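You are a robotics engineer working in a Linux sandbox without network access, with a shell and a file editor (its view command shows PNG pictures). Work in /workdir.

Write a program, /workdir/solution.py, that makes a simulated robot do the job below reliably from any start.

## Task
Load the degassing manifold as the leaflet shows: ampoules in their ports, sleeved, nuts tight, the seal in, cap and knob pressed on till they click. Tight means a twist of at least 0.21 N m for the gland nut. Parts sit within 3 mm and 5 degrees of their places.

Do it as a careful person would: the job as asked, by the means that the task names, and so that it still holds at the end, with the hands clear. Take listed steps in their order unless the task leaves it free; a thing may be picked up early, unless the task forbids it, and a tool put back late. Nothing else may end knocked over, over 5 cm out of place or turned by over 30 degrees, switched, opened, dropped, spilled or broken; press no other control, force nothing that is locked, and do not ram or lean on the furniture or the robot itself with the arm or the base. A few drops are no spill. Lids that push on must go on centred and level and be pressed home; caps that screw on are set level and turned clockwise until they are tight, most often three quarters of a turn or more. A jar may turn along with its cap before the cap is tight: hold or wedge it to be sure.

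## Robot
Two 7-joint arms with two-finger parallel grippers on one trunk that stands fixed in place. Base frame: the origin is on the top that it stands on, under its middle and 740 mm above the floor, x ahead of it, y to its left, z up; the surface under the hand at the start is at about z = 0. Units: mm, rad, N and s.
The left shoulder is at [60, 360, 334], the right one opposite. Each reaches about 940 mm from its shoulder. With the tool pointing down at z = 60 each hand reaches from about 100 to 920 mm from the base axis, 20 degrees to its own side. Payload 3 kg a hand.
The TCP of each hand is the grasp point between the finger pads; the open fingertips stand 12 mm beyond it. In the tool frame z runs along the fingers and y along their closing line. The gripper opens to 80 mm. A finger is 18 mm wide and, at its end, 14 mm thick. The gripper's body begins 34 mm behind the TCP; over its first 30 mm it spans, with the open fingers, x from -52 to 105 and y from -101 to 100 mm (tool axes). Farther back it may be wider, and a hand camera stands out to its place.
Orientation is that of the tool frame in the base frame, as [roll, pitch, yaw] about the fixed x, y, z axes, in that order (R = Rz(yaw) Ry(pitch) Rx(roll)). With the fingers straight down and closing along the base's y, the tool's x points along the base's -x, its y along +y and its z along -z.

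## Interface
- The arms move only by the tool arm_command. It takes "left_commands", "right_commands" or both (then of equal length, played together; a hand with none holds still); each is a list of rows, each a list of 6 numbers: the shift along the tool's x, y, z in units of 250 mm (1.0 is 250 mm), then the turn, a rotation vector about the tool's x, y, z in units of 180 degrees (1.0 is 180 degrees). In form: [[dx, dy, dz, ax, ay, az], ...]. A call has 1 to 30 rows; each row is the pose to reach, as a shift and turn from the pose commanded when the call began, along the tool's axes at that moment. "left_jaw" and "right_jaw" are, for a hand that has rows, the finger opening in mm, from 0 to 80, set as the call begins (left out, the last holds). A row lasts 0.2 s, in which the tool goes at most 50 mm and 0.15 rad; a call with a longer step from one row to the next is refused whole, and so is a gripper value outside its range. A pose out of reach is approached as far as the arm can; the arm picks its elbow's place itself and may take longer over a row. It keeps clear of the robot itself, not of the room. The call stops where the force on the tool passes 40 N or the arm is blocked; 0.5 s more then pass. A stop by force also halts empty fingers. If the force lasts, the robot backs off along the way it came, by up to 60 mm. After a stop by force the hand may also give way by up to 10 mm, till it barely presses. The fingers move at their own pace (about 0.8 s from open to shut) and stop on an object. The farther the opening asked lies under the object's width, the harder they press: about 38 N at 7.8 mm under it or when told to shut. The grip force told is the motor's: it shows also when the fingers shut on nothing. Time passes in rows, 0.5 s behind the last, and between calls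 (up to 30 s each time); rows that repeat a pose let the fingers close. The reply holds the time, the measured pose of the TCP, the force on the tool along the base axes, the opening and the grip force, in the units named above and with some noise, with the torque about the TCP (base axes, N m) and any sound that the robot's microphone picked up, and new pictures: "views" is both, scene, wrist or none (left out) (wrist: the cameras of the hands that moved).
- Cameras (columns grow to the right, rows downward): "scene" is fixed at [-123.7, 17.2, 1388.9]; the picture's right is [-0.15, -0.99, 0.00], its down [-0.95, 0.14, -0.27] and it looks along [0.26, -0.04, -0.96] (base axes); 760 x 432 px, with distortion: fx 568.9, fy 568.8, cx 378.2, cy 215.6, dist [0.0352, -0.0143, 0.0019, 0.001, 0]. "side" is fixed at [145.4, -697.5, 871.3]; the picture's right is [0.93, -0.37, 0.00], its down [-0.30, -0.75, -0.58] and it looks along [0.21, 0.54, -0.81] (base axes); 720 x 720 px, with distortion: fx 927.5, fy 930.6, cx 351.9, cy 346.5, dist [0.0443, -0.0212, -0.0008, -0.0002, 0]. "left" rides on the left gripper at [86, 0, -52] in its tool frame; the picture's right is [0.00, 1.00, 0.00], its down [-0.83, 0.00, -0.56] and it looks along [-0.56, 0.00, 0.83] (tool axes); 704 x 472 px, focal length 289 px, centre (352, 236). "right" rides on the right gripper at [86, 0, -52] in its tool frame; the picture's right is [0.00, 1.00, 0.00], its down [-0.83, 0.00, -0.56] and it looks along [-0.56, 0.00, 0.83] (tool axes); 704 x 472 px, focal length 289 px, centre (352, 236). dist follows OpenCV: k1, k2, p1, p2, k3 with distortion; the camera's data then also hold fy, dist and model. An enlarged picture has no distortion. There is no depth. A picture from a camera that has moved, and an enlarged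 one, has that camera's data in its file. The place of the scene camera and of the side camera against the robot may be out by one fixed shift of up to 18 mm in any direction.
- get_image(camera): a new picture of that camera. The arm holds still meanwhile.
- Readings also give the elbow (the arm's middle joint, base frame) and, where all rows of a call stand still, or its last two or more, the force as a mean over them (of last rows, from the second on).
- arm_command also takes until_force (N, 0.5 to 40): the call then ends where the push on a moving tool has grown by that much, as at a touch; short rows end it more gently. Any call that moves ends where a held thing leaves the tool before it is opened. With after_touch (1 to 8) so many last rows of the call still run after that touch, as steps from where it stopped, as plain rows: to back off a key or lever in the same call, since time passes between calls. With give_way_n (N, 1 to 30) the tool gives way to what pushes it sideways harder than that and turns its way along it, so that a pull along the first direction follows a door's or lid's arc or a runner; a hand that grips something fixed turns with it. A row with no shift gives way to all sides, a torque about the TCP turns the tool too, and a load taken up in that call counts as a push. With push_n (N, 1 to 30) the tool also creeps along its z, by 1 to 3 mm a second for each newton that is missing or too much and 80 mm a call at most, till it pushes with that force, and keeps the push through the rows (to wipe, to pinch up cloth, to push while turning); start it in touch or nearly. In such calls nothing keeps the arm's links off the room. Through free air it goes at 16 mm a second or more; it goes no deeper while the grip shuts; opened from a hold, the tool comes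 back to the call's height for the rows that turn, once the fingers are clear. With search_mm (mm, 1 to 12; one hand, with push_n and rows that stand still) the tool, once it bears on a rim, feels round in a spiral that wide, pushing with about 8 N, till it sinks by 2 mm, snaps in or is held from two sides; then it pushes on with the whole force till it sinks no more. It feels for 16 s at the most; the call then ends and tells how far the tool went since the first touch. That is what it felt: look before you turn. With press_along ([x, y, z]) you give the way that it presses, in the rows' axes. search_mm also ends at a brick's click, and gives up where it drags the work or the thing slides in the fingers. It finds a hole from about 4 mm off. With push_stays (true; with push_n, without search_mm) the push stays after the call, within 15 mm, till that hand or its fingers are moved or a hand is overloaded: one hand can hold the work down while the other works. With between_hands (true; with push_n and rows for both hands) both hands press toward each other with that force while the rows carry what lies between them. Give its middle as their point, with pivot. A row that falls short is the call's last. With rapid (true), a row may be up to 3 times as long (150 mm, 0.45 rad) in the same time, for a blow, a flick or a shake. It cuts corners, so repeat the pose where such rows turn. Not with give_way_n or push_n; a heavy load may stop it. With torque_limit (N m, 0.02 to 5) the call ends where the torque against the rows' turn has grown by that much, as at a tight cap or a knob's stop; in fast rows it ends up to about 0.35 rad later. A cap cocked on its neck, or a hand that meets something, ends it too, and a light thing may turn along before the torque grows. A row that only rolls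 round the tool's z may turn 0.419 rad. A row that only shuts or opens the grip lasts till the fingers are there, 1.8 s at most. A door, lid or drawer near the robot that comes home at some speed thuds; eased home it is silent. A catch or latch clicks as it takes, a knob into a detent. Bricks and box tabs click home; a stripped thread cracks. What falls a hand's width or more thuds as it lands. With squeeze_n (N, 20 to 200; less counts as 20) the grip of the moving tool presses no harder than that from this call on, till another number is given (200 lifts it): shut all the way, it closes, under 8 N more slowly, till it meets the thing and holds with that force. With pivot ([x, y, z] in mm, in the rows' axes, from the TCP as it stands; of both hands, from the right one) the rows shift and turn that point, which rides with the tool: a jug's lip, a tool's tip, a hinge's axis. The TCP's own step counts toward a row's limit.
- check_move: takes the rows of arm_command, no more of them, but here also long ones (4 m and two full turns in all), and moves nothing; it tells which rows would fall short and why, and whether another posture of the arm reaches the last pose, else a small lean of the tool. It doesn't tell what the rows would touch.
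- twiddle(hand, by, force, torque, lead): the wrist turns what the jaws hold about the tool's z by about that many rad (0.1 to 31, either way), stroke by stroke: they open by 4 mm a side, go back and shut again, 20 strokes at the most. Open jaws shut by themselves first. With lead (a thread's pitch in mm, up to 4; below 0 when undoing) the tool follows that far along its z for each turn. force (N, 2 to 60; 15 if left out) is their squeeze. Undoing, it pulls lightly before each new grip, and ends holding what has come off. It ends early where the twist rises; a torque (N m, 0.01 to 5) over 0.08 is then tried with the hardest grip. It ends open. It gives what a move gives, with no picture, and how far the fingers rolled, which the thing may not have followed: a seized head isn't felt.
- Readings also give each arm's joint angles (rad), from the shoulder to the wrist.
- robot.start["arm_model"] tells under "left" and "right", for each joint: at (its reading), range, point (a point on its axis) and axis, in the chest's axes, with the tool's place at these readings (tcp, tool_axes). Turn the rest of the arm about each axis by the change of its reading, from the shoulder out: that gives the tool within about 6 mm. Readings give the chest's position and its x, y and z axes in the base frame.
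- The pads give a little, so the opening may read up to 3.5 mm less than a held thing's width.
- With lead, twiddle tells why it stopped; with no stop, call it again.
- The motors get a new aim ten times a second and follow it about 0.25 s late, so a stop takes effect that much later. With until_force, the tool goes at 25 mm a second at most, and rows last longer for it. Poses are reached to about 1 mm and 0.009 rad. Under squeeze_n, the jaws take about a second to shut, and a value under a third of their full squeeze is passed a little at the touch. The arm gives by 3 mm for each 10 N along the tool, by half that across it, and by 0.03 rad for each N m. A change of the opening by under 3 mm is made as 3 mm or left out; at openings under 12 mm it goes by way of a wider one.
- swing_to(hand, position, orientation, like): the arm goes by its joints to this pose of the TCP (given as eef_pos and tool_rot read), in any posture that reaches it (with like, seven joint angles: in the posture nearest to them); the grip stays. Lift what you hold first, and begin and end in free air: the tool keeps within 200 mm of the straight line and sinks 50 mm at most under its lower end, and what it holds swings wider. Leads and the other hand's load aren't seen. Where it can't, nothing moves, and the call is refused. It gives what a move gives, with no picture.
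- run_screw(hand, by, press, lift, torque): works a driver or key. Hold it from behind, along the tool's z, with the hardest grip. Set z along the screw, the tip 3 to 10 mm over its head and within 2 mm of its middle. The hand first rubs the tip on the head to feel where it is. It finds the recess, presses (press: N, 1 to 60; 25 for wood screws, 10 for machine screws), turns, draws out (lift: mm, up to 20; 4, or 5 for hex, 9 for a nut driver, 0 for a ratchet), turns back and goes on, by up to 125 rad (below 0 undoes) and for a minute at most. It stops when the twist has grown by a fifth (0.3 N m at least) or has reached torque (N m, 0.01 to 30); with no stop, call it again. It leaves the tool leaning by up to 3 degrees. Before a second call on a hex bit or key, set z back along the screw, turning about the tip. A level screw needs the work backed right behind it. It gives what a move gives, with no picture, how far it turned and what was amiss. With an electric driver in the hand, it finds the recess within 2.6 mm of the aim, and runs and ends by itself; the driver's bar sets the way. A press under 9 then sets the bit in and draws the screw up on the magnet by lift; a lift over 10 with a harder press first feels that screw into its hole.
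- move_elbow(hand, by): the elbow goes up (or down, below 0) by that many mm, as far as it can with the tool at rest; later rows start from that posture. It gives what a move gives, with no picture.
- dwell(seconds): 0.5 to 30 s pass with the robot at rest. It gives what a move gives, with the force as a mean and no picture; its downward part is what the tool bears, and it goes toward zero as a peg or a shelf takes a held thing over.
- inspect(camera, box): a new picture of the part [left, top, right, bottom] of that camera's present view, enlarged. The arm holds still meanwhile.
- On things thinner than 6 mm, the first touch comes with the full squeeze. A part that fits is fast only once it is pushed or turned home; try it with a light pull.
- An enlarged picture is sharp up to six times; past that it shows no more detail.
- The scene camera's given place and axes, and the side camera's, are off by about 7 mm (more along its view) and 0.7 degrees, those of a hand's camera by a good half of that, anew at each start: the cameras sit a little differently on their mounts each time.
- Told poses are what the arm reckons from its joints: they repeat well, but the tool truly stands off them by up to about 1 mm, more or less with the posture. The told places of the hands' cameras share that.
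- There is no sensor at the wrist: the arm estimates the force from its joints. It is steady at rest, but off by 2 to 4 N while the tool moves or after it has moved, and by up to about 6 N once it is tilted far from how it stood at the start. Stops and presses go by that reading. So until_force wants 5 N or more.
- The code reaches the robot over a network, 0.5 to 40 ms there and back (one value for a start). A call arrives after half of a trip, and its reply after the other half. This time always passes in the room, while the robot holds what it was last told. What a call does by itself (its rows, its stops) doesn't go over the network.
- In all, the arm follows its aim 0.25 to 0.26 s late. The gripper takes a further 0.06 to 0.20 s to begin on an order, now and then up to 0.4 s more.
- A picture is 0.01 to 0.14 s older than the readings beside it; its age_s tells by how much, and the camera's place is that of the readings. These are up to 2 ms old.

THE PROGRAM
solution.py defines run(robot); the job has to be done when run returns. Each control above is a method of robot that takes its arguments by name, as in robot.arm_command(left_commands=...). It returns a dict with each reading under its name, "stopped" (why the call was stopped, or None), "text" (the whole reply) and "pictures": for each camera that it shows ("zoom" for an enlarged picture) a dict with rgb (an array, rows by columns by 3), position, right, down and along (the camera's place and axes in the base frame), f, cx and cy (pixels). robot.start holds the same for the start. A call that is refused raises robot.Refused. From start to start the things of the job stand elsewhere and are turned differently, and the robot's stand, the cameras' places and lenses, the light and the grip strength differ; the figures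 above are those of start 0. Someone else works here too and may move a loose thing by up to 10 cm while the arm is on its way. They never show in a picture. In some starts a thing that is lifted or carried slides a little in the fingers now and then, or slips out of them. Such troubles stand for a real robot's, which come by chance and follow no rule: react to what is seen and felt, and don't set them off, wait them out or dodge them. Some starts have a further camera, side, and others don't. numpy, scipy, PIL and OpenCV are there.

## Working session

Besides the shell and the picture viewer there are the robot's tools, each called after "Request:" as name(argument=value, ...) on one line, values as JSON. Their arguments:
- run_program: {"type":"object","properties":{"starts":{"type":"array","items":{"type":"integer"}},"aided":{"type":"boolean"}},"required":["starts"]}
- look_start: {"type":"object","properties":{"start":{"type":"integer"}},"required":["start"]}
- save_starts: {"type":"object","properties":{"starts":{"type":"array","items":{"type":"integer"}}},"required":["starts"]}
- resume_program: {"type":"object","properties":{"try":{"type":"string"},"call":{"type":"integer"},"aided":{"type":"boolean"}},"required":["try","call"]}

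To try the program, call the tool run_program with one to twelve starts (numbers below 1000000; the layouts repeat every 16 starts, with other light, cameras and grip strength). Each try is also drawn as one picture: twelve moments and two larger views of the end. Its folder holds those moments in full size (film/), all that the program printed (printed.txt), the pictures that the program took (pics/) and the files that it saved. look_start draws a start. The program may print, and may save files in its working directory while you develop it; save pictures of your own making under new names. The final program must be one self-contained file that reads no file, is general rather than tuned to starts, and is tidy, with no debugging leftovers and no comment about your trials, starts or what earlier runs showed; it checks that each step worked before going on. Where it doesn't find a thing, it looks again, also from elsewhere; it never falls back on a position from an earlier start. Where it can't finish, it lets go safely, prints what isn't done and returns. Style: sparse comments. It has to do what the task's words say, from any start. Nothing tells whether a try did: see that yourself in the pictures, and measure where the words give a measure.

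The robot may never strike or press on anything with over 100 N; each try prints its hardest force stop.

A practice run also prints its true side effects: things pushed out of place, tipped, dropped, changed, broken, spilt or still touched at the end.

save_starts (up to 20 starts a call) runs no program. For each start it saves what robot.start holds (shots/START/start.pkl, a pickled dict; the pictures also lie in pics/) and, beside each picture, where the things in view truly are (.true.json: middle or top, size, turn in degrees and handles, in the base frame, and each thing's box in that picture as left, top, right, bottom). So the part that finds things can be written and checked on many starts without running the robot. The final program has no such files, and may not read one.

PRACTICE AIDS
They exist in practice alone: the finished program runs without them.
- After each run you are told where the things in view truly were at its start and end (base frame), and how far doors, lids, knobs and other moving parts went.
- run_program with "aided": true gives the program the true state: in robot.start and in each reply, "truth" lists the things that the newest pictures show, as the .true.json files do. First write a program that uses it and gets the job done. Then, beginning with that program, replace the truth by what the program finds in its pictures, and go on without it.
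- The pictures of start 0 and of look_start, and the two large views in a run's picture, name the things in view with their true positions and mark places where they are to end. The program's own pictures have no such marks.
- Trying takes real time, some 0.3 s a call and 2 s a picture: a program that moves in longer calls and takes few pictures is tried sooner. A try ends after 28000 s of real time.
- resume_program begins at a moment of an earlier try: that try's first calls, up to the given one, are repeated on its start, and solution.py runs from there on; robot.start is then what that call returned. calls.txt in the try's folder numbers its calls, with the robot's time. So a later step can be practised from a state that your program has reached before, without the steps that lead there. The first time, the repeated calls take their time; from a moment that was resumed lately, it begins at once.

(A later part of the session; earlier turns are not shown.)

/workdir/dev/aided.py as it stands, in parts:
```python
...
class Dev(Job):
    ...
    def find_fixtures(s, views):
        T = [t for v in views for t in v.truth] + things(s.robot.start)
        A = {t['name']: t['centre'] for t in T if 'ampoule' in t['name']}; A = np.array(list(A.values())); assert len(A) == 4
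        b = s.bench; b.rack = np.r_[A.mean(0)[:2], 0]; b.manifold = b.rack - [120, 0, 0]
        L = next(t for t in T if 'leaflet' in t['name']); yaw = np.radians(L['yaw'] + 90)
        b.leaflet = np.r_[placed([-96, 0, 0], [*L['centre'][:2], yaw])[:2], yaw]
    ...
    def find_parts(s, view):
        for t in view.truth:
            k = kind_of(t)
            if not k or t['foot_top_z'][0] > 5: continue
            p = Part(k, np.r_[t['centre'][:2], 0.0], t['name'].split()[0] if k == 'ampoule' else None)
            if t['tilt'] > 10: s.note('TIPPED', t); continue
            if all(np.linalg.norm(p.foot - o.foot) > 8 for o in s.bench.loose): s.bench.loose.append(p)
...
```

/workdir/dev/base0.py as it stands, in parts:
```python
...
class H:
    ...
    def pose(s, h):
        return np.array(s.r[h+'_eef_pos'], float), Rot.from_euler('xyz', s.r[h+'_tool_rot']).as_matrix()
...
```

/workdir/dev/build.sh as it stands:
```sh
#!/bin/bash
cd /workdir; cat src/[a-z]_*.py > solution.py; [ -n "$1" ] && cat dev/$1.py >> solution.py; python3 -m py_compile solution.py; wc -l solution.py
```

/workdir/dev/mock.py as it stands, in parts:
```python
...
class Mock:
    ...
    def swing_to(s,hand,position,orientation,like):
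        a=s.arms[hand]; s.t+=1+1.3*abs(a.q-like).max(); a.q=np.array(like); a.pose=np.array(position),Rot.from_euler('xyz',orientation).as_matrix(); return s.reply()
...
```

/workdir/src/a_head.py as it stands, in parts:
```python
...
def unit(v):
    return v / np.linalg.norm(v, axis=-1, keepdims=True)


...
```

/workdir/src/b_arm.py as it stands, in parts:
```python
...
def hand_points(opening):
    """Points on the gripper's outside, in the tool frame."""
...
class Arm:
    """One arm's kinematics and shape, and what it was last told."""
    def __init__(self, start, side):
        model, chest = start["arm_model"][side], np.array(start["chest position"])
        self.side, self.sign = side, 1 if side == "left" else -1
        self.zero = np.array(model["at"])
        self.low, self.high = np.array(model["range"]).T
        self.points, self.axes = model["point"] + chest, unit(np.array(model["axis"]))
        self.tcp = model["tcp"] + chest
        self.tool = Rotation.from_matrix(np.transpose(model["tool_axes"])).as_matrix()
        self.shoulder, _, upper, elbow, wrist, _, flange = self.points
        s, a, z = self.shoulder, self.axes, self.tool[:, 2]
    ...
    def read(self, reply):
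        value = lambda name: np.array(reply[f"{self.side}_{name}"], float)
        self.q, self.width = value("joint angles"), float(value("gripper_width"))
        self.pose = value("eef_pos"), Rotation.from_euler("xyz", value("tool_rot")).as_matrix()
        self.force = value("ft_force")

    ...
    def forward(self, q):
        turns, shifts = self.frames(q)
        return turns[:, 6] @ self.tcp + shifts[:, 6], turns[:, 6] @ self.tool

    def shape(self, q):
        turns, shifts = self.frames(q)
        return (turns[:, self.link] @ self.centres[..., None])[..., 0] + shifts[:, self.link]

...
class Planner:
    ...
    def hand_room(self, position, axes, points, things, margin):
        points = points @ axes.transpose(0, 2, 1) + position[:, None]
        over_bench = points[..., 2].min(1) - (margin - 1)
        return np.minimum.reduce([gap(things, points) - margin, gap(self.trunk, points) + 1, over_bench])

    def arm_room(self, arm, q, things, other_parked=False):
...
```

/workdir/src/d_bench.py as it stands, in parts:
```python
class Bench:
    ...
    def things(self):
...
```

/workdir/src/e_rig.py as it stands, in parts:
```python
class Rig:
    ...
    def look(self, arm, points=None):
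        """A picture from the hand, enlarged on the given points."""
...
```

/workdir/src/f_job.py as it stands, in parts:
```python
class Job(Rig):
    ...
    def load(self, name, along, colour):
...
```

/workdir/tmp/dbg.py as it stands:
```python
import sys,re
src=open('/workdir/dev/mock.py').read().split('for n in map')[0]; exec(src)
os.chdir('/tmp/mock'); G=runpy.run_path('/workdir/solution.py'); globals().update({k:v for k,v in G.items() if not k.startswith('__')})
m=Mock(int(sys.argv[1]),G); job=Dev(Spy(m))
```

```bash
cd /workdir; ls runs/015_start3; du -sh runs/015_*; cat runs/015_start12/out.txt | cut -c1-330 | tail -50
```

```text
calls.txt
film
film.png
log.pkl
out.txt
pics
printed.txt
solution.py
91M	runs/015_start0
25M	runs/015_start12
93M	runs/015_start3
88M	runs/015_start8
50 72.8   swing left [240. 489.  74.] [-1.24  0.2   0.8   2.77  2.58 -0.27 -0.7 ] off 0.06
54 76.3 low [ 0.3  0.  -0.2] [-0.3  0.9 -0.1]
58 83.0   swing left [537. 144. 265.] [-0.18 -0.01  0.86  2.53  1.25 -0.27 -0.81] off 0.03
59 REFUSED swing_to {'position': array([280.05, -59.83,  63.8 ]), 'like': array([ 1.09,  0.33,  0.  ,  2.47,  0.  ,  0.34, -0.74])} it found no way there; nothing moved
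60 REFUSED swing_to {'position': array([344.25,  -8.87, 164.22]), 'like': array([ 0.65,  0.01,  0.29,  2.64,  0.44,  0.28, -0.91])} it found no way there; nothing moved
61 REFUSED swing_to {'position': array([344.25,  -8.87, 114.22]), 'like': array([ 0.61,  0.17,  0.34,  2.63,  0.49,  0.13, -0.98])} it found no way there; nothing moved
62 REFUSED swing_to {'position': array([497.1 , -38.79, 214.65]), 'like': array([ 0.49,  0.18,  0.28,  2.34,  0.48,  0.19, -0.72])} it found no way there; nothing moved
63 REFUSED swing_to {'position': array([280.05, -59.83, 113.8 ]), 'like': array([ 1.09,  0.19,  0.  ,  2.49,  0.  ,  0.46, -0.74])} it found no way there; nothing moved
63 83.0 MISHAP corner the left arm cannot get there
65 REFUSED swing_to {'position': array([280.16, -59.91,  63.8 ]), 'like': array([ 1.09,  0.33,  0.  ,  2.47,  0.  ,  0.34, -1.53])} it found no way there; nothing moved
66 REFUSED swing_to {'position': array([497.2 , -38.76, 234.62]), 'like': array([ 0.5 ,  0.16,  0.36,  2.33,  1.07,  0.01, -1.65])} it found no way there; nothing moved
67 REFUSED swing_to {'position': array([ 417.62, -103.94,  174.21]), 'like': array([ 0.81,  0.25,  0.12,  2.3 ,  0.48,  0.28, -1.56])} it found no way there; nothing moved
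68 REFUSED swing_to {'position': array([ 417.62, -103.94,  124.21]), 'like': array([ 0.77,  0.38,  0.18,  2.28,  0.56,  0.17, -1.65])} it found no way there; nothing moved
69 REFUSED swing_to {'position': array([ 393.74, -146.04,  470.34]), 'like': array([ 0.42, -0.12,  0.77,  2.24,  1.22, -0.29, -1.95])} it found no way there; nothing moved
69 84.7 FAILED Traceback (most recent call last):
  File "solution.py", line 708, in clear_corners
    self.set_nearer(max(stuck, key=lambda p: min(np.linalg.norm(p.foot - a.shoulder) for a in self.arms)), self.arms)
    ~~~~~~~~~~~~~~~^^^^^^^^^^^^^^^^^^^^^^^^^^^^^^^^^^^^^^^^^^^^^^^^^^^^^^^^^^^^^^^^^^^^^^^^^^^^^^^^^^^^^^^^^^^^^^^^^^
  File "solution.py", line 697, in set_nearer
    self.set_down(plan.arm, lean, takers)
    ~~~~~~~~~~~~~^^^^^^^^^^^^^^^^^^^^^^^^
  File "solution.py", line 725, in set_down
    self.travel(plans[0])
    ~~~~~~~~~~~^^^^^^^^^^
  File "solution.py", line 505, in travel
    raise Mishap(f"the {arm.side} arm cannot get there")
<run_path>.Mishap: the left arm cannot get there

During handling of the above exception, another exception occurred:

Traceback (most recent call last):
  File "solution.py", line 908, in run
    try: job.do(); job.note('DONE')
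         ~~~~~~^^
  File "solution.py", line 543, in do
    self.clear_corners()
    ~~~~~~~~~~~~~~~~~~^^
  File "solution.py", line 711, in clear_corners
    self.recover()
    ~~~~~~~~~~~~^^
  File "solution.py", line 829, in recover
    self.set_down(arm, 0.0, self.arms)
    ~~~~~~~~~~~~~^^^^^^^^^^^^^^^^^^^^^
  File "solution.py", line 725, in set_down
    self.travel(plans[0])
    ~~~~~~~~~~~^^^^^^^^^^
  File "solution.py", line 505, in travel
    raise Mishap(f"the {arm.side} arm cannot get there")
<run_path>.Mishap: the left arm cannot get there
```

```bash
cd /workdir && grep -v "swing " runs/015_start3/out.txt | cut -c1-220 | sed -n 1,200p | awk 'NR<25 || NR>55'
```

```text
34 39.0 nearer Part(kind='nut', foot=array([ 246., -322.,    0.]), colour=None) left 0 1.2318126872354025
39 46.5 low [ 0.5  0.  -0.3] [-1.  -1.7  1.1]
46 57.0 arm_command stopped in row 7 (left hand): the force on the tool changed by as much as was asked; the commanded pose now lies on the row's line, as far along as the tool got ["stopped in row 7 (left hand): the for
48 58.8 nearer Part(kind='sleeve', foot=array([234., 387.,   0.]), colour=None) right -0.45 2.4490856055774874
55 72.3 low [ 0.15 -0.65 -0.02] [-0.6 -1.   1.5]
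62 84.5 arm_command stopped in row 7 (right hand): the force on the tool changed by as much as was asked; the commanded pose now lies on the row's line, as far along as the tool got ["stopped in row 7 (right hand): the f
64 86.3 == load ampoule 93 green cpu 5.4
70 94.8 low [ 0.5 -0.2  0. ] [-0.7  0.   1.1]
76 102.0 in hand [-0.86  0.01 50.  ] change [-0.57  0.01  0.  ] tilt 0 w 11.3
78 107.2 arm_command stopped in row 16 (right hand): the force on the tool changed by as much as was asked; the commanded pose now lies on the row's line, as far along as the tool got ["stopped in row 16 (right hand): th
78 107.2 seated ampoule 93 [ 0.   0.9 38. ] [-1.1  0.   2. ] stopped in row 16 (right hand): the force on the tool changed by as much as was asked; the commanded pose now lies on the row's line, as far along as the tool 
82 109.9 verify [('green banded ampoule', [336.0, 94.0, 70.0], 0, [38.0, 102.0])]
82 109.9 == load ampoule 31 red cpu 6.0
87 114.7 low [-0.5  0.3 -0.1] [-2.   0.3  1.6]
93 120.6 in hand [-0.25  0.34 49.8 ] change [-0.17  0.34 -0.1 ] tilt 0 w 11.3
95 125.7 arm_command stopped in row 16 (right hand): the force on the tool changed by as much as was asked; the commanded pose now lies on the row's line, as far along as the tool got ["stopped in row 16 (right hand): th
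95 125.7 seated ampoule 31 [ 0.4  0.4 38.1] [-1.1  1.1  3.9] stopped in row 16 (right hand): the force on the tool changed by as much as was asked; the commanded pose now lies on the row's line, as far along as the tool 
99 128.5 verify [('red banded ampoule', [336.0, 32.0, 70.0], 0, [38.0, 102.0])]
99 128.5 == load ampoule -31 yellow cpu 6.3
104 134.0 low [ 0.3  0.1 -0.4] [-1.   0.1  1.8]
110 139.5 in hand [ 0.21 -0.01 49.2 ] change [ 0.28 -0.01 -0.5 ] tilt 0 w 11.3
112 144.6 arm_command stopped in row 16 (right hand): the force on the tool changed by as much as was asked; the commanded pose now lies on the row's line, as far along as the tool got ["stopped in row 16 (right hand): t
112 144.6 seated ampoule -31 [ 0.4  0.8 37.9] [-2.1  0.9  1.6] stopped in row 16 (right hand): the force on the tool changed by as much as was asked; the commanded pose now lies on the row's line, as far along as the too
116 147.4 verify [('yellow banded ampoule', [336.0, -31.0, 70.0], 0, [38.0, 102.0])]
215 266.4 low [ 0.1  0.2 -0.3] [ 0.4 -0.6  1.1]
221 272.5 in hand [-0.26  0.07 21.2 ] change [ 0.1   0.07 -0.5 ] tilt 0 w 30.4
224 278.5 arm_command stopped in row 7 (left hand): the force on the tool changed by as much as was asked; the commanded pose now lies on the row's line, as far along as the tool got ["stopped in row 7 (left hand): the f
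224 278.5 seated nut 93 [-0.2 -0.1 51.7] [-0.7 -0.6  0.8] stopped in row 7 (left hand): the force on the tool changed by as much as was asked; the commanded pose now lies on the row's line, as far along as the tool got F
225 280.5 stroke 2.3 2.11 None [-0.07, -0.07, 0.1] [ 1.9 -1.1 -2.3] [335.7  93.8  72.8]
230 289.2 stroke 4.2 6.0 None [-0.05, -0.05, 0.02] [ 1.2 -1.4 -1.3] [336.1  93.5  72.3]
235 299.0 stroke 4.3 9.98 None [0.02, -0.03, 0.15] [ 0.7 -2.8 -2.7] [335.7  93.7  71.9]
240 308.7 stroke 4.3 13.96 None [0.14, 0.14, 0.07] [-0.6  1.2  0.8] [335.5  93.8  72.3]
245 315.9 stroke 2.05 15.87 None [0.05, 0.06, 0.16] [ 0.8 -0.8  1.7] [335.9  93.5  73.5]
249 319.2 stroke 0.14 16.0 None [0.01, -0.06, 0.11] [ 0.3 -1.   0.2] [335.9  93.5  73.5]
253 322.5 stroke 0.01 16.01 None [0.07, -0.14, 0.11] [ 0.  -1.5  0.9] [335.9  93.6  73.3]
257 328.6 arm_command stopped in row 15 (left hand): the torque grew by the amount asked; the commanded pose is now the measured one ['stopped in row 15 (left hand): the torque grew by the amount asked; the commanded pos
257 328.6 stroke 2.3 17.74 stopped in row 15 (left hand): the torque grew by the amount asked; the commanded pose is now the measured one [-0.04, 0.12, -0.03] [ 1.3 -1.6  1. ] [335.8  93.8  73. ]
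262 335.1 arm_command stopped in row 3 (left hand): the torque grew by the amount asked; the commanded pose is now the measured one ['stopped in row 3 (left hand): the torque grew by the amount asked; the commanded pose 
262 335.1 stroke 4.3 18.0 stopped in row 3 (left hand): the torque grew by the amount asked; the commanded pose is now the measured one [-0.1, 0.03, 0.19] [-1.3 -1.8  1.5] [336.1  93.6  72.5]
266 338.1 verify [('gland nut', [336.0, 93.0, 58.0], 0, [47.0, 70.0])]
266 338.1 == load nut 31 None cpu 10.4
271 344.2 low [-0.1 -0.6  0.2] [-1.4 -0.4  0.2]
277 350.5 in hand [ 0.3  -0.26 22.5 ] change [ 0.37 -0.26  0.4 ] tilt 0 w 30.6
280 356.5 arm_command stopped in row 7 (left hand): the force on the tool changed by as much as was asked; the commanded pose now lies on the row's line, as far along as the tool got ["stopped in row 7 (left hand): the f
280 356.5 seated nut 31 [-0.2 -0.1 52.3] [-0.3 -1.3  0.5] stopped in row 7 (left hand): the force on the tool changed by as much as was asked; the commanded pose now lies on the row's line, as far along as the tool got F
281 358.2 stroke 2.4 2.17 None [0.11, -0.09, 0.04] [-1.3  1.5 -1.5] [335.6  32.   73.8]
286 367.4 stroke 4.2 5.98 None [0.13, 0.07, 0.1] [ 1.3 -2.  -1.8] [335.9  31.5  73.4]
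291 376.2 stroke 4.2 9.78 None [-0.14, -0.07, 0.1] [ 0.9 -0.3  1.2] [336.2  31.5  73.4]
296 385.0 stroke 4.2 13.59 None [-0.02, 0.0, -0.01] [ 0.2 -2.1 -2.8] [336.1  31.5  73.5]
301 392.8 stroke 2.42 15.77 None [0.12, -0.03, -0.05] [2.8 1.2 2. ] [335.9  31.8  73.5]
305 396.8 stroke 0.24 15.99 None [0.1, 0.06, 0.1] [0.4 0.1 1.4] [335.3  31.   74.2]
309 400.6 stroke 0.02 16.0 None [0.1, -0.01, 0.1] [ 0.6 -0.9  1.1] [335.3  31.   74.2]
313 406.1 arm_command stopped in row 12 (left hand): the torque grew by the amount asked; the commanded pose is now the measured one ['stopped in row 12 (left hand): the torque grew by the amount asked; the commanded pos
313 406.1 stroke 1.8 17.45 stopped in row 12 (left hand): the torque grew by the amount asked; the commanded pose is now the measured one [0.22, -0.3, -0.06] [-1.1 -0.2  0.9] [336.   31.6  74.1]
318 413.0 arm_command stopped in row 2 (left hand): the torque grew by the amount asked; the commanded pose is now the measured one ['stopped in row 2 (left hand): the torque grew by the amount asked; the commanded pose 
318 413.0 stroke 4.2 17.47 stopped in row 2 (left hand): the torque grew by the amount asked; the commanded pose is now the measured one [0.18, 0.21, -0.19] [ 0.6 -0.8  1.2] [336.3  31.6  74. ]
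322 415.9 verify [('gland nut', [336.0, 31.0, 58.0], 0, [47.0, 70.0])]
322 415.9 == load nut -31 None cpu 11.3
325 419.3 MOVED Part(kind='nut', foot=array([ 429., -193.,    0.]), colour=None)
332 425.1 low [-0.2  0.  -0.3] [-1.7 -1.6  0.9]
338 431.8 in hand [-0.9   0.37 21.7 ] change [-0.72  0.37  0.  ] tilt 0 w 30.1
341 437.9 arm_command stopped in row 7 (left hand): the force on the tool changed by as much as was asked; the commanded pose now lies on the row's line, as far along as the tool got ["stopped in row 7 (left hand): the f
341 437.9 seated nut -31 [ 0.  -0.2 51.8] [-0.5 -0.6  1.9] stopped in row 7 (left hand): the force on the tool changed by as much as was asked; the commanded pose now lies on the row's line, as far along as the tool got 
342 439.8 stroke 2.5 2.2 None [-0.01, -0.1, 0.1] [-0.9  3.  -3.1] [335.6 -29.8  72.6]
347 449.3 stroke 4.1 5.84 None [-0.1, -0.04, -0.04] [ 1.  -1.7 -1.2] [335.8 -30.3  72.9]
352 458.8 stroke 4.1 9.47 None [0.22, 0.27, 0.09] [4.4 0.4 1.9] [336.1 -30.4  72.3]
357 467.7 stroke 4.1 13.11 None [0.17, -0.01, 0.18] [ 1.2 -0.6  2.5] [335.9 -30.2  72.5]
362 475.9 stroke 2.9 15.67 None [0.08, -0.02, 0.14] [-1.8  1.3  0.3] [335.7 -30.6  72.4]
366 479.9 stroke 0.34 15.97 None [0.24, -0.12, -0.01] [-1.  -1.7  2.1] [335.8 -30.3  73.4]
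371 485.8 stroke 0.04 16.01 None [0.13, 0.09, 0.03] [ 0.3 -1.3  2.4] [336.2 -30.3  73.8]
375 490.0 arm_command stopped in row 6 (left hand): the torque grew by the amount asked; the commanded pose is now the measured one ['stopped in row 6 (left hand): the torque grew by the amount asked; the commanded pose 
375 490.0 stroke 4.2 16.58 stopped in row 6 (left hand): the torque grew by the amount asked; the commanded pose is now the measured one [-0.09, 0.11, -0.09] [ 0.8 -1.2  0.5] [336.1 -30.3  73.6]
379 493.7 arm_command stopped in row 2 (left hand): the torque grew by the amount asked; the commanded pose is now the measured one ['stopped in row 2 (left hand): the torque grew by the amount asked; the commanded pose 
379 493.7 stroke 3.7 16.64 stopped in row 2 (left hand): the torque grew by the amount asked; the commanded pose is now the measured one [-0.18, 0.05, -0.19] [0.2 0.4 0.5] [336.1 -30.3  73.5]
383 496.8 verify [('gland nut', [336.0, -31.0, 58.0], 0, [47.0, 70.0])]
383 496.8 == load nut -93 None cpu 12.3
388 502.8 low [-0.3 -0.1 -0.1] [ 0.7 -1.1  1.3]
394 508.8 in hand [-0.67 -0.63 22.1 ] change [-0.32 -0.63  0.3 ] tilt 0 w 29.2
397 514.8 arm_command stopped in row 7 (left hand): the force on the tool changed by as much as was asked; the commanded pose now lies on the row's line, as far along as the tool got ["stopped in row 7 (left hand): the f
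397 514.8 seated nut -93 [-0.3  0.8 51.4] [ 0.7 -1.3  1.9] stopped in row 7 (left hand): the force on the tool changed by as much as was asked; the commanded pose now lies on the row's line, as far along as the tool got 
398 517.1 stroke 3.3 2.88 None [0.29, 0.2, 0.05] [ 4.1 -2.7 -3. ] [336.3 -92.8  72.4]
403 526.4 stroke 4.1 6.48 None [0.12, 0.27, 0.1] [ 4.4 -2.3 -0.1] [336.5 -92.7  72.2]
408 534.9 stroke 4.2 10.18 None [0.4, 0.04, -0.07] [-0.2  3.7  1.9] [335.4 -91.5  72.1]
413 543.6 stroke 4.1 13.76 None [-0.02, 0.12, 0.15] [1.2 0.9 1.3] [336.  -92.6  72.3]
418 550.8 stroke 2.25 15.74 None [0.06, -0.02, 0.08] [3.2 1.7 0.5] [336.1 -92.   72.4]
422 554.1 stroke 0.27 15.97 None [0.19, -0.06, -0.03] [ 0.6 -1.1  0.7] [335.6 -92.6  73.3]
426 557.9 stroke 0.04 16.0 None [0.2, 0.08, 0.07] [ 1.1 -0.9  1. ] [335.6 -92.6  73.2]
430 562.7 arm_command stopped in row 8 (left hand): the torque grew by the amount asked; the commanded pose is now the measured one ['stopped in row 8 (left hand): the torque grew by the amount asked; the commanded pose 
430 562.7 stroke 1.9 16.91 stopped in row 8 (left hand): the torque grew by the amount asked; the commanded pose is now the measured one [-0.02, 0.1, -0.26] [ 1.1 -0.9  1.2] [335.4 -92.1  73. ]
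435 569.7 arm_command stopped in row 6 (left hand): the torque grew by the amount asked; the commanded pose is now the measured one ['stopped in row 6 (left hand): the torque grew by the amount asked; the commanded pose 
435 569.7 stroke 4.2 17.43 stopped in row 6 (left hand): the torque grew by the amount asked; the commanded pose is now the measured one [0.19, -0.14, 0.23] [ 1.  -1.3  1.8] [335.3 -91.9  72.8]
439 572.7 verify [('gland nut', [336.0, -93.0, 58.0], 0, [47.0, 70.0])]
439 572.7 == load seal 155 None cpu 13.1
446 582.7 low [0.  0.1 0.1] [-1.5 -0.2  0.6]
452 588.7 in hand [-1.28  0.42 16.5 ] change [-1.34  0.42 -0.1 ] tilt 1 w 27.1
454 592.1 seated seal 155 [ 0.2  0.3 53.8] [-2.8 -4.2 11.2] None False
458 595.3 verify [('port seal', [336.0, 156.0, 60.0], 0, [54.0, 66.0])]
458 595.3 == load cap 155 None cpu 13.5
464 602.1 low [ 0.1  0.1 -0.3] [-1.9 -0.2 -0.8]
470 609.3 in hand [ 0.01  0.02 19.2 ] change [-0.05  0.02  0.4 ] tilt 0 w 35.2
472 615.3 arm_command stopped in row 20 (right hand): the force on the tool changed by as much as was asked; the commanded pose now lies on the row's line, as far along as the tool got ['heard: snap', "stopped in row 20 
472 615.3 seated cap 155 [ 0.1 -0.3 49.6] [-2.2  0.   0.3] stopped in row 20 (right hand): the force on the tool changed by as much as was asked; the commanded pose now lies on the row's line, as far along as the tool go
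476 618.0 verify [('port cap', [336.0, 155.0, 59.0], 0, [49.0, 69.0])]
476 618.0 == load knob -155 None cpu 13.9
483 628.6 low [ 0.3  0.3 -0.7] [ 0.6 -0.9  0.2]
489 634.9 in hand [-0.27 -0.21 17.9 ] change [ 0.12 -0.21  0.5 ] tilt 0 w 28.5
491 640.4 arm_command stopped in row 17 (left hand): the force on the tool changed by as much as was asked; the commanded pose now lies on the row's line, as far along as the tool got ['heard: snap', "stopped in row 17 (
491 640.4 seated knob -155 [-0.3  0.1 53.4] [-0.1 -0.1 -0.6] stopped in row 17 (left hand): the force on the tool changed by as much as was asked; the commanded pose now lies on the row's line, as far along as the tool g
495 643.3 verify [('vent knob', [336.0, -155.0, 63.0], 0, [54.0, 72.0])]
496 646.1 DONE
```

View /workdir/runs/015_start12/film.png

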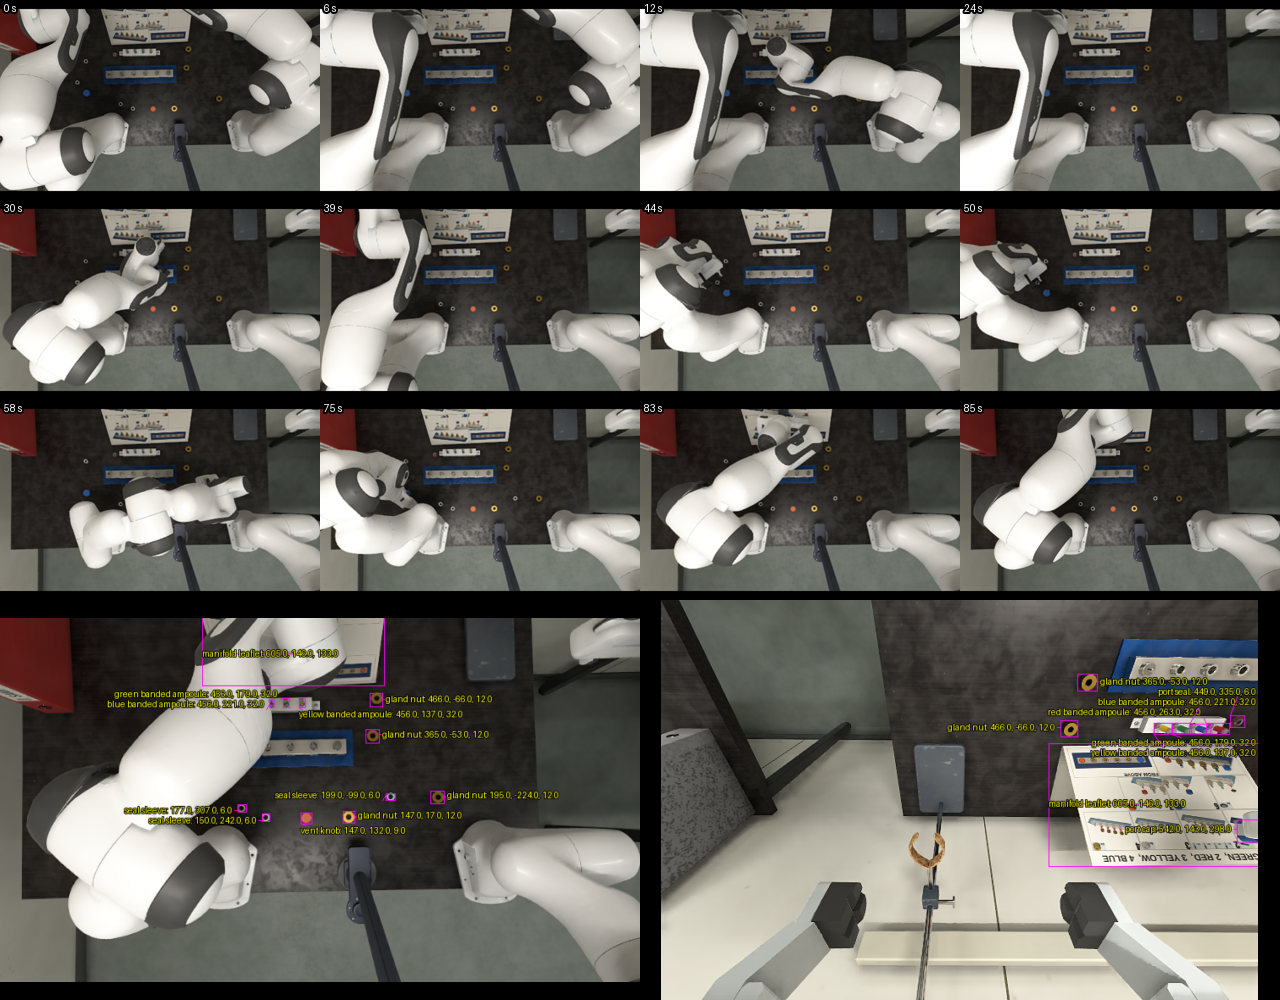

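```bash
cd /workdir && head -24 runs/015_start12/out.txt | cut -c1-200; grep -h "REFUSED\|MISHAP\|MOVED\|MISSED\|TIPPED\|nearer\|no truth" runs/015_start{0,8}/out.txt | cut -c1-250; grep -h "in hand" runs/015_start{0,8}/out.txt | cut -c1-150
```

```text
3 3.9   swing left [330 200 420] [ 0.46 -0.53 -0.03  2.33  0.15  1.71  0.43] off 0.02
6 6.2   swing left [370. 330. 550.] [ 0.1  -0.72 -0.    2.16  0.    1.7   0.1 ] off 0.0
7 8.7   swing right [ 330 -200  420] [ 0.46 -0.53 -0.03  2.33  0.15  1.71  0.43] off 0.01
10 12.0   swing right [366. 170. 150.] [ 1.05  0.43 -0.    1.98 -0.    0.73 -0.52] off 0.03
18 21.1   swing right [396.  30. 340.] [0.73 0.04 0.04 1.97 0.24 1.39 0.7 ] off 0.08
22 24.0   swing right [ 370. -330.  550.] [ 0.1  -0.72  0.    2.16 -0.    1.7   0.1 ] off 0.01
23 26.4   swing left [366. 140. 150.] [ 0.62 -0.14 -0.    2.8   0.    0.48 -0.95] off 0.08
31 38.5   swing left [356. 370. 340.] [-0.03 -0.57  0.    2.55 -0.01  1.5  -0.03] off 0.01
34 39.4 nearer Part(kind='sleeve', foot=array([300., 540.,   0.]), colour=None) left 0.6 2.1299329926700348
35 44.4   swing left [303. 542.  71.] [-0.65  0.2   0.    2.61  0.01  0.94  0.  ] off 0.03
39 47.9 low [-0.09  0.14 -0.29] [-1.4  2.2 -0.2]
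43 53.9   swing left [474. 488. 231.] [-0.3  0.   0.   2.3  0.   1.2 -0. ] off 0.12
44 57.9   swing left [ 201. -103.   61.] [ 1.28  0.58 -0.    1.96 -0.02  1.2  -0.02] off 0.04
46 60.8 arm_command stopped in row 7 (left hand): the force on the tool changed by as much as was asked; the commanded pose now lies on the row's line, as far along as the tool got ["stopped in row 7 
48 62.6 nearer Part(kind='cap', foot=array([240., 489.,   0.]), colour=None) left 0 3.986628622167915
49 69.4   swing left [480.  89. 206.] [ 0.15 -0.01  0.41  2.51  0.56  0.46  0.13] off 0.12
50 72.8   swing left [240. 489.  74.] [-1.24  0.2   0.8   2.77  2.58 -0.27 -0.7 ] off 0.06
54 76.3 low [ 0.3  0.  -0.2] [-0.3  0.9 -0.1]
58 83.0   swing left [537. 144. 265.] [-0.18 -0.01  0.86  2.53  1.25 -0.27 -0.81] off 0.03
59 REFUSED swing_to {'position': array([280.05, -59.83,  63.8 ]), 'like': array([ 1.09,  0.33,  0.  ,  2.47,  0.  ,  0.34, -0.74])} it found no way there; nothing moved
60 REFUSED swing_to {'position': array([344.25,  -8.87, 164.22]), 'like': array([ 0.65,  0.01,  0.29,  2.64,  0.44,  0.28, -0.91])} it found no way there; nothing moved
61 REFUSED swing_to {'position': array([344.25,  -8.87, 114.22]), 'like': array([ 0.61,  0.17,  0.34,  2.63,  0.49,  0.13, -0.98])} it found no way there; nothing moved
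62 REFUSED swing_to {'position': array([497.1 , -38.79, 214.65]), 'like': array([ 0.49,  0.18,  0.28,  2.34,  0.48,  0.19, -0.72])} it found no way there; nothing moved
63 REFUSED swing_to {'position': array([280.05, -59.83, 113.8 ]), 'like': array([ 1.09,  0.19,  0.  ,  2.49,  0.  ,  0.46, -0.74])} it found no way there; nothing moved
34 39.4 nearer Part(kind='cap', foot=array([536., 238.,   0.]), colour=None) left -0.3 2.281745206878312
49 59.6 nearer Part(kind='sleeve', foot=array([222., 292.,   0.]), colour=None) right 0 2.047592657916664
66 87.3 nearer Part(kind='nut', foot=array([ 217., -303.,    0.]), colour=None) left 0 1.5536741331048634
391 527.9 nearer Part(kind='nut', foot=array([ 392., -481.,    0.]), colour=None) right 0 2.223673040063018
34 39.9 nearer Part(kind='sleeve', foot=array([154., 239.,   0.]), colour=None) right -0.3 2.202330405685686
51 64.9 nearer Part(kind='seal', foot=array([170., 377.,   0.]), colour=None) left 0.95 4.406646311245716
94 128.8 in hand [-0.35  0.05 50.  ] change [-0.29  0.05  0.2 ] tilt 0 w 11.5
111 147.8 in hand [ 0.03 -0.02 49.4 ] change [ 0.05 -0.02 -0.2 ] tilt 0 w 11.5
128 166.4 in hand [-0.3   0.15 50.2 ] change [-0.01  0.15  0.3 ] tilt 0 w 11.5
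145 184.5 in hand [ 0.65  0.19 49.8 ] change [0.17 0.19 0.  ] tilt 0 w 11.5
164 210.4 in hand [ 0.09  0.27 16.4 ] change [ 0.44  0.27 -0.3 ] tilt 0 w 20.0
182 231.4 in hand [-0.11  0.34 16.5 ] change [0.1  0.34 0.1 ] tilt 0 w 20.0
202 253.8 in hand [ 0.26  0.07 16.5 ] change [-0.25  0.07 -0.2 ] tilt 0 w 20.4
221 278.2 in hand [ 0.4   0.56 16.5 ] change [0.05 0.56 0.2 ] tilt 0 w 20.0
240 300.5 in hand [ 0.14  0.11 22.6 ] change [0.64 0.11 0.4 ] tilt 0 w 30.7
292 377.3 in hand [ 0.46  0.3  21.2 ] change [ 0.43  0.3  -0.3 ] tilt 0 w 30.0
346 459.9 in hand [ 0.08 -0.23 21.5 ] change [-0.25 -0.23 -0.5 ] tilt 0 w 29.2
419 567.2 in hand [ 0.4   0.59 22.2 ] change [0.33 0.59 0.2 ] tilt 0 w 30.0
481 651.1 in hand [ 0.09 -0.16 16.6 ] change [-0.04 -0.16  0.2 ] tilt 0 w 26.3
500 674.0 in hand [ 0.02 -0.19 18.8 ] change [-0.22 -0.19 -0.2 ] tilt 0 w 35.5
518 694.8 in hand [ 0.46 -0.24 17.9 ] change [ 0.22 -0.24 -0.3 ] tilt 0 w 28.9
78 107.8 in hand [ 0.52  0.11 62.9 ] change [ 0.07  0.11 13.  ] tilt 1 w 11.1
95 126.8 in hand [ 0.76  0.14 50.  ] change [ 0.51  0.14 -0.1 ] tilt 0 w 11.5
112 145.1 in hand [-0.27 -0.1  50.2 ] change [-0.77 -0.1   0.2 ] tilt 0 w 11.5
129 164.1 in hand [-0.27  0.16 49.3 ] change [-0.64  0.16 -0.4 ] tilt 0 w 11.5
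147 186.1 in hand [ 1.16  0.3  16.8 ] change [0.73 0.3  0.3 ] tilt 0 w 20.1
165 208.8 in hand [ 0.05 -0.08 16.1 ] change [-0.12 -0.08 -0.6 ] tilt 0 w 19.9
184 231.6 in hand [ 0.04 -0.06 16.6 ] change [-0.05 -0.06 -0.3 ] tilt 0 w 19.6
202 256.3 in hand [-0.92  0.64 15.5 ] change [-0.66  0.64 -1.3 ] tilt 0 w 19.6
221 278.0 in hand [ 1.02  0.46 21.6 ] change [0.94 0.46 0.1 ] tilt 0 w 29.2
278 356.6 in hand [-0.35  0.34 22.3 ] change [-0.07  0.34  0.3 ] tilt 0 w 29.2
334 437.4 in hand [ 0.15  0.06 21.4 ] change [ 0.14  0.06 -0.4 ] tilt 0 w 30.6
391 515.3 in hand [ 0.65 -0.07 22.7 ] change [ 0.47 -0.07  0.6 ] tilt 0 w 30.4
452 602.0 in hand [-0.13  0.15 16.3 ] change [ 0.04  0.15 -0.1 ] tilt 2 w 26.2
470 623.8 in hand [-0.97  0.14 19.3 ] change [-0.6   0.14  0.5 ] tilt 0 w 35.7
489 650.6 in hand [ 0.16  0.29 17.6 ] change [ 0.51  0.29 -0.4 ] tilt 0 w 28.9
```

```bash
cd /workdir && sed -n 50,66p runs/015_start12/calls.txt | cut -c1-200; cat > dev/probe1.py <<'EOF'


def run(robot):
    np.set_printoptions(precision=2, suppress=True)
    import pickle
    st = dict(robot.start)
    if 'arm_model' not in st: print('no model'); st['arm_model'] = MODEL
    a = Arm(st, 'left')
    print(a.q, a.pose[1][:, 2])
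    q0 = a.q.copy()
    def go(q, tag):
        p, R = [v[0] for v in a.forward(q[None])]
        try:
            r = robot.swing_to(hand='left', position=p.tolist(), orientation=Rotation.from_matrix(R).as_euler('xyz').tolist(), like=q.tolist())
            a.read(r); print(tag, 'ok', a.q, np.round(p), R[:, 2], r['time']); return True
        except robot.Refused as e: print(tag, 'REF', np.round(p), R[:, 2], str(e)[:40]); return False
    goal = np.array([1.09, 0.33, 0, 2.47, 0, 0.34, -0.74])
    for f in (0.9, 0.75, 0.6, 0.45, 0.3, 0.15, 0.05):
        if go(q0 + f * (goal - q0), f): break
    go(goal, 'goal')
EOF
python3 - <<'EOF'
import pickle
s=pickle.load(open('/workdir/shots/12/start.pkl','rb'))
open('/workdir/dev/probe1.py','a').write('\nMODEL = '+repr(s['arm_model'])+'\n')
EOF
bash dev/build.sh probe1
```

```text
50 72.8 s swing_to
51 73.9 s arm_command
52 73.9 s get_image
53 74.6 s arm_command
54 76.3 s arm_command
55 77.4 s arm_command
56 78.1 s arm_command
57 79.4 s arm_command
58 83.0 s swing_to
59 84.7 s arm_command
861 solution.py
```

Request:
resume_program(try="015_start12", call=58, aided=true)

```text
start 12: the program ran to its end; ended at 86 s after 4 calls; force stops 0; side effects: dm cap is still touched; picture: runs/016_start12/film.png
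truly, at the start (base frame, mm): green banded ampoule middle [456.0, 179.0, 32.0], turned -90.0 degrees; seal sleeve middle [150.0, 242.0, 6.0], turned -133.0 degrees; red banded ampoule middle [456.0, 263.0, 32.0], turned -90.0 degrees; seal sleeve middle [300.0, 540.0, 6.0], turned -31.0 degrees; yellow banded ampoule middle [456.0, 137.0, 32.0], turned -90.0 degrees; seal sleeve middle [177.0, 307.0, 6.0], turned -56.0 degrees; blue banded ampoule middle [456.0, 221.0, 32.0], turned -90.0 degrees; seal sleeve middle [415.0, 493.0, 6.0], turned -49.0 degrees; port seal middle [449.0, 335.0, 6.0], turned 9.0 degrees; gland nut middle [195.0, -224.0, 12.0], turned 154.0 degrees; gland nut middle [466.0, -66.0, 12.0], turned -5.0 degrees; gland nut middle [147.0, 17.0, 12.0], turned -74.0 degrees; gland nut middle [365.0, -53.0, 12.0], turned 113.0 degrees; port cap middle [240.0, 489.0, 10.0], turned -25.0 degrees; vent knob middle [147.0, 132.0, 9.0], turned -9.0 degrees; manifold leaflet middle [605.0, 146.0, 133.0], turned -88.0 degrees
truly, at the end (base frame, mm): green banded ampoule middle [456.0, 179.0, 32.0], turned -90.0 degrees; red banded ampoule middle [456.0, 263.0, 32.0], turned -90.0 degrees; seal sleeve middle [199.0, -99.0, 6.0], turned -144.0 degrees; yellow banded ampoule middle [456.0, 137.0, 32.0], turned -90.0 degrees; seal sleeve middle [177.0, 307.0, 6.0], turned -56.0 degrees; blue banded ampoule middle [456.0, 221.0, 32.0], turned -90.0 degrees; seal sleeve middle [415.0, 493.0, 6.0], turned -49.0 degrees; port seal middle [449.0, 335.0, 6.0], turned 9.0 degrees; gland nut middle [195.0, -224.0, 12.0], turned 154.0 degrees; gland nut middle [466.0, -66.0, 12.0], turned -5.0 degrees; gland nut middle [147.0, 17.0, 12.0], turned -74.0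 degrees; gland nut middle [365.0, -53.0, 12.0], turned 113.0 degrees; port cap middle [279.0, -59.0, 55.0], turned 95.0 degrees; vent knob middle [147.0, 132.0, 9.0], turned -9.0 degrees; degassing manifold block middle [336.0, 200.0, 33.0], turned -90.0 degrees; manifold leaflet middle [605.0, 146.0, 133.0], turned -88.0 degrees
[-0.2  -0.    0.89  2.53  1.28 -0.28 -0.84] [ 0.65 -0.19 -0.74]
0.9 REF [305. -68.  86.] [-0.01 -0.11 -0.99] it found no way there; nothing moved
0.75 REF [350. -68. 120.] [ 0.04 -0.26 -0.97] it found no way there; nothing moved
0.6 ok [ 0.55  0.2   0.37  2.5   0.49  0.09 -0.76] [399. -53. 156.] [ 0.14 -0.36 -0.92] 84.9
goal ok [ 1.05  0.33  0.03  2.47 -0.04  0.34 -0.7 ] [280. -61.  65.] [ 0. -0. -1.] 86.4
```

```bash
cd /workdir && bash dev/build.sh aided && cat tmp/dbg.py > tmp/sw2.py && cat >> tmp/sw2.py <<'EOF'
a=job.arms[0]
v=job.look(job.arms[0]); job.find_fixtures([v]); job.find_parts(v)
N=np.array([-0.2,0,0.89,2.53,1.28,-0.28,-0.84]); Gq=np.array([1.09,0.33,0,2.47,0,0.34,-0.74])
cases=[('ok',[-1.24,0.2,0.8,2.77,2.58,-0.27,-0.7],N),('ok-empty',[0.15,-0.01,0.41,2.51,0.56,0.46,0.13],[-1.24,0.2,0.8,2.77,2.58,-0.27,-0.7]),('REF',N,Gq),('REF',N,N+.9*(Gq-N)),('REF',N,N+.75*(Gq-N)),('ok',N,N+.6*(Gq-N)),('ok',N+.6*(Gq-N),Gq),
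('REF',N,[0.65,0.01,0.29,2.64,0.44,0.28,-0.91]),('REF',N,[0.49,0.18,0.28,2.34,0.48,0.19,-0.72]),('REF',N+[0,0,0,0,0,0,-.8],[0.5,0.16,0.36,2.33,1.07,0.01,-1.65]),('REF',N+[0,0,0,0,0,0,-.8],[0.42,-0.12,0.77,2.24,1.22,-0.29,-1.95])]
for tag,qa,qb in cases:
    q=np.linspace(qa,qb,41); p,R=a.forward(q); z=R[:,:,2]
    zl=unit(np.linspace(z[0],z[-1],41)); tilt=np.arccos(-z[:,2])
    c=a.shape(q)
    print(tag,'dev',np.arccos(np.clip((z*zl).sum(1),-1,1)).max().round(2),'tilt',tilt[[0,-1]].round(2),tilt.max().round(2),'line',np.linalg.norm(p-np.linspace(p[0],p[-1],41),axis=1).max().round(),'dz',np.arccos(z[0]@z[-1]).round(2),'room',job.planner.hand_room(p,R,hand_points(36),job.bench.things(),0).min().round(),job.planner.arm_room(a,q,job.bench.things(),True).min().round())
EOF
python3 tmp/sw2.py 12
```

```text
911 solution.py
ok dev 0.25 tilt [0.   0.74] 0.74 line 129.0 dz 0.73 room 13.0 28.0
ok-empty dev 0.37 tilt [0.34 0.  ] 0.48 line 166.0 dz 0.34 room 13.0 28.0
REF dev 0.33 tilt [0.74 0.  ] 0.74 line 80.0 dz 0.73 room 40.0 28.0
REF dev 0.27 tilt [0.74 0.11] 0.74 line 67.0 dz 0.72 room 40.0 28.0
REF dev 0.18 tilt [0.74 0.26] 0.74 line 48.0 dz 0.66 room 40.0 28.0
ok dev 0.12 tilt [0.74 0.4 ] 0.74 line 32.0 dz 0.57 room 40.0 28.0
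ok dev 0.06 tilt [0.4 0. ] 0.4 line 14.0 dz 0.4 room 40.0 28.0
REF dev 0.16 tilt [0.74 0.27] 0.74 line 41.0 dz 0.66 room 40.0 28.0
REF dev 0.12 tilt [0.74 0.48] 0.74 line 27.0 dz 0.49 room 39.0 28.0
REF dev 0.04 tilt [0.74 0.66] 0.74 line 11.0 dz 0.42 room 40.0 28.0
REF dev 0.04 tilt [0.74 1.14] 1.14 line 34.0 dz 0.59 room 40.0 28.0
```

```bash
cd /workdir && python3 - <<'EOF'
s=open('/workdir/dev/probe1.py').read()
i=s.index("    for f in (0.9"); j=s.index("\nMODEL =")
s=s[:i]+'''    print(a.low, a.high)
    T = [('goal', goal)] * 3 + [('.6', q0 + .6 * (goal - q0)), ('.3', q0 + .3 * (goal - q0)), ('.75', q0 + .75 * (goal - q0)), ('62', np.array([0.49,0.18,0.28,2.34,0.48,0.19,-0.72]))]
    T += [(f'j{k}{d}', q0 + d * np.eye(7)[k]) for k, d in ((0, .7), (1, -.3), (2, -.5), (4, -.8), (5, .5), (6, .8), (6, -.8))]
    for tag, q in T:
        if go(q, tag) and not go(q0, '   back'): break
'''+s[j:]
open('/workdir/dev/probe1.py','w').write(s)
EOF
bash dev/build.sh probe1
```

```text
863 solution.py
```

Request:
resume_program(try="015_start12", call=58, aided=true)

```text
start 12: the program ran to its end; ended at 85 s after 5 calls; force stops 0; side effects: dm cap is still touched; picture: runs/017_start12/film.png
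truly, at the start (base frame, mm): green banded ampoule middle [456.0, 179.0, 32.0], turned -90.0 degrees; seal sleeve middle [150.0, 242.0, 6.0], turned -133.0 degrees; red banded ampoule middle [456.0, 263.0, 32.0], turned -90.0 degrees; seal sleeve middle [300.0, 540.0, 6.0], turned -31.0 degrees; yellow banded ampoule middle [456.0, 137.0, 32.0], turned -90.0 degrees; seal sleeve middle [177.0, 307.0, 6.0], turned -56.0 degrees; blue banded ampoule middle [456.0, 221.0, 32.0], turned -90.0 degrees; seal sleeve middle [415.0, 493.0, 6.0], turned -49.0 degrees; port seal middle [449.0, 335.0, 6.0], turned 9.0 degrees; gland nut middle [195.0, -224.0, 12.0], turned 154.0 degrees; gland nut middle [466.0, -66.0, 12.0], turned -5.0 degrees; gland nut middle [147.0, 17.0, 12.0], turned -74.0 degrees; gland nut middle [365.0, -53.0, 12.0], turned 113.0 degrees; port cap middle [240.0, 489.0, 10.0], turned -25.0 degrees; vent knob middle [147.0, 132.0, 9.0], turned -9.0 degrees; manifold leaflet middle [605.0, 146.0, 133.0], turned -88.0 degrees
truly, at the end (base frame, mm): green banded ampoule middle [456.0, 179.0, 32.0], turned -90.0 degrees; seal sleeve middle [150.0, 242.0, 6.0], turned -133.0 degrees; red banded ampoule middle [456.0, 263.0, 32.0], turned -90.0 degrees; seal sleeve middle [199.0, -99.0, 6.0], turned -144.0 degrees; yellow banded ampoule middle [456.0, 137.0, 32.0], turned -90.0 degrees; seal sleeve middle [177.0, 307.0, 6.0], turned -56.0 degrees; blue banded ampoule middle [456.0, 221.0, 32.0], turned -90.0 degrees; seal sleeve middle [415.0, 493.0, 6.0], turned -49.0 degrees; port seal middle [449.0, 335.0, 6.0], turned 9.0 degrees; gland nut middle [195.0, -224.0, 12.0], turned 154.0 degrees; gland nut middle [466.0, -66.0, 12.0], turned -5.0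 degrees; gland nut middle [147.0, 17.0, 12.0], turned -74.0 degrees; gland nut middle [365.0, -53.0, 12.0], turned 113.0 degrees; port cap middle [400.0, -55.0, 147.0], turned 134.0 degrees; vent knob middle [147.0, 132.0, 9.0], turned -9.0 degrees; manifold leaflet middle [605.0, 146.0, 133.0], turned -88.0 degrees
[-0.2  -0.    0.89  2.53  1.28 -0.28 -0.84] [ 0.65 -0.19 -0.74]
[-2.86 -1.73 -2.86  0.1  -2.86 -0.58 -3.65] [2.86 1.73 2.86 3.04 2.86 3.12 2.08]
goal REF [280. -61.  65.] [ 0. -0. -1.] it found no way there; nothing moved
goal REF [280. -61.  65.] [ 0. -0. -1.] it found no way there; nothing moved
goal REF [280. -61.  65.] [ 0. -0. -1.] it found no way there; nothing moved
.6 ok [ 0.55  0.2   0.37  2.5   0.49  0.09 -0.76] [399. -53. 156.] [ 0.14 -0.36 -0.92] 84.9
   back REF [537. 144. 265.] [ 0.65 -0.19 -0.74] it found no way there; nothing moved
```

```bash
cd /workdir && bash dev/build.sh aided && python3 - <<'EOF'
s=open('/workdir/tmp/sw2.py').read()
s=s[:s.index('for tag,qa,qb in cases')]+'''
from scipy.spatial.transform import Slerp
cases=cases[:9]+[('REF',N+.6*(Gq-N),N),('REF',N+[0,-.07,0,-.03,0,0,0],[0.5,0.16,0.36,2.33,1.07,0.01,-1.65]),('REF',N+[0,-.07,0,-.03,0,0,0],[0.42,-0.12,0.77,2.24,1.22,-0.29,-1.95])]
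ang=lambda a,b:np.arccos(np.clip((a*b).sum(-1),-1,1))
for tag,qa,qb in cases:
    q=np.linspace(qa,qb,41); p,R=a.forward(q); u=R[:,2,:]; z=R[:,:,2]
    S=Slerp([0,1],Rotation.from_matrix(R[[0,-1]]))(np.linspace(0,1,41)).as_matrix()
    print(tag,'a',np.minimum(ang(u,u[0]),ang(u,u[-1])).max().round(2),'b',(ang(u,u[0])+ang(u,u[-1])-ang(u[0],u[-1])).max().round(2),'c',ang(u,S[:,2,:]).max().round(2),ang(z,S[:,:,2]).max().round(2),Rotation.from_matrix(R.transpose(0,2,1)@S).magnitude().max().round(2),'u',ang(u,u[0]).max().round(2),ang(u[0],u[-1]).round(2),'cam',np.round(p[0]+R[0]@[93,0,-65]),'ends',np.round(p[0]+R[0]@[0,100,-40]),np.round(p[0]+R[0]@[0,-100,-40]))
'''
open('/workdir/tmp/sw2.py','w').write(s)
EOF
python3 tmp/sw2.py 12
```

```text
911 solution.py
ok a 0.41 b 0.09 c 0.09 0.09 0.1 u 0.74 0.74 cam [306. 423. 139.] ends [169. 419. 114.] [312. 559. 114.]
ok-empty a 0.17 b 0.3 c 0.27 0.27 0.27 u 0.34 0.34 cam [383. 104. 261.] ends [474. 196. 211.] [482.   7. 276.]
REF a 0.36 b 0.0 c 0.17 0.16 0.17 u 0.73 0.73 cam [424. 165. 249.] ends [529. 249. 285.] [490.  54. 301.]
REF a 0.31 b 0.0 c 0.13 0.13 0.13 u 0.63 0.63 cam [424. 165. 249.] ends [529. 249. 285.] [490.  54. 301.]
REF a 0.24 b 0.0 c 0.09 0.08 0.09 u 0.48 0.48 cam [424. 165. 249.] ends [529. 249. 285.] [490.  54. 301.]
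ok a 0.17 b 0.0 c 0.05 0.05 0.05 u 0.34 0.34 cam [424. 165. 249.] ends [529. 249. 285.] [490.  54. 301.]
ok a 0.19 b 0.0 c 0.03 0.03 0.03 u 0.4 0.4 cam [357.  50. 179.] ends [486.  -1. 191.] [300. -75. 193.]
REF a 0.24 b 0.01 c 0.05 0.05 0.05 u 0.47 0.47 cam [424. 165. 249.] ends [529. 249. 285.] [490.  54. 301.]
REF a 0.13 b 0.01 c 0.08 0.07 0.08 u 0.26 0.26 cam [424. 165. 249.] ends [529. 249. 285.] [490.  54. 301.]
REF a 0.17 b 0.0 c 0.05 0.05 0.05 u 0.34 0.34 cam [357.  50. 179.] ends [486.  -1. 191.] [300. -75. 193.]
REF a 0.21 b 0.0 c 0.04 0.03 0.04 u 0.41 0.41 cam [438. 158. 282.] ends [538. 243. 327.] [498.  47. 340.]
REF a 0.46 b 0.01 c 0.07 0.08 0.08 u 0.92 0.92 cam [438. 158. 282.] ends [538. 243. 327.] [498.  47. 340.]
```

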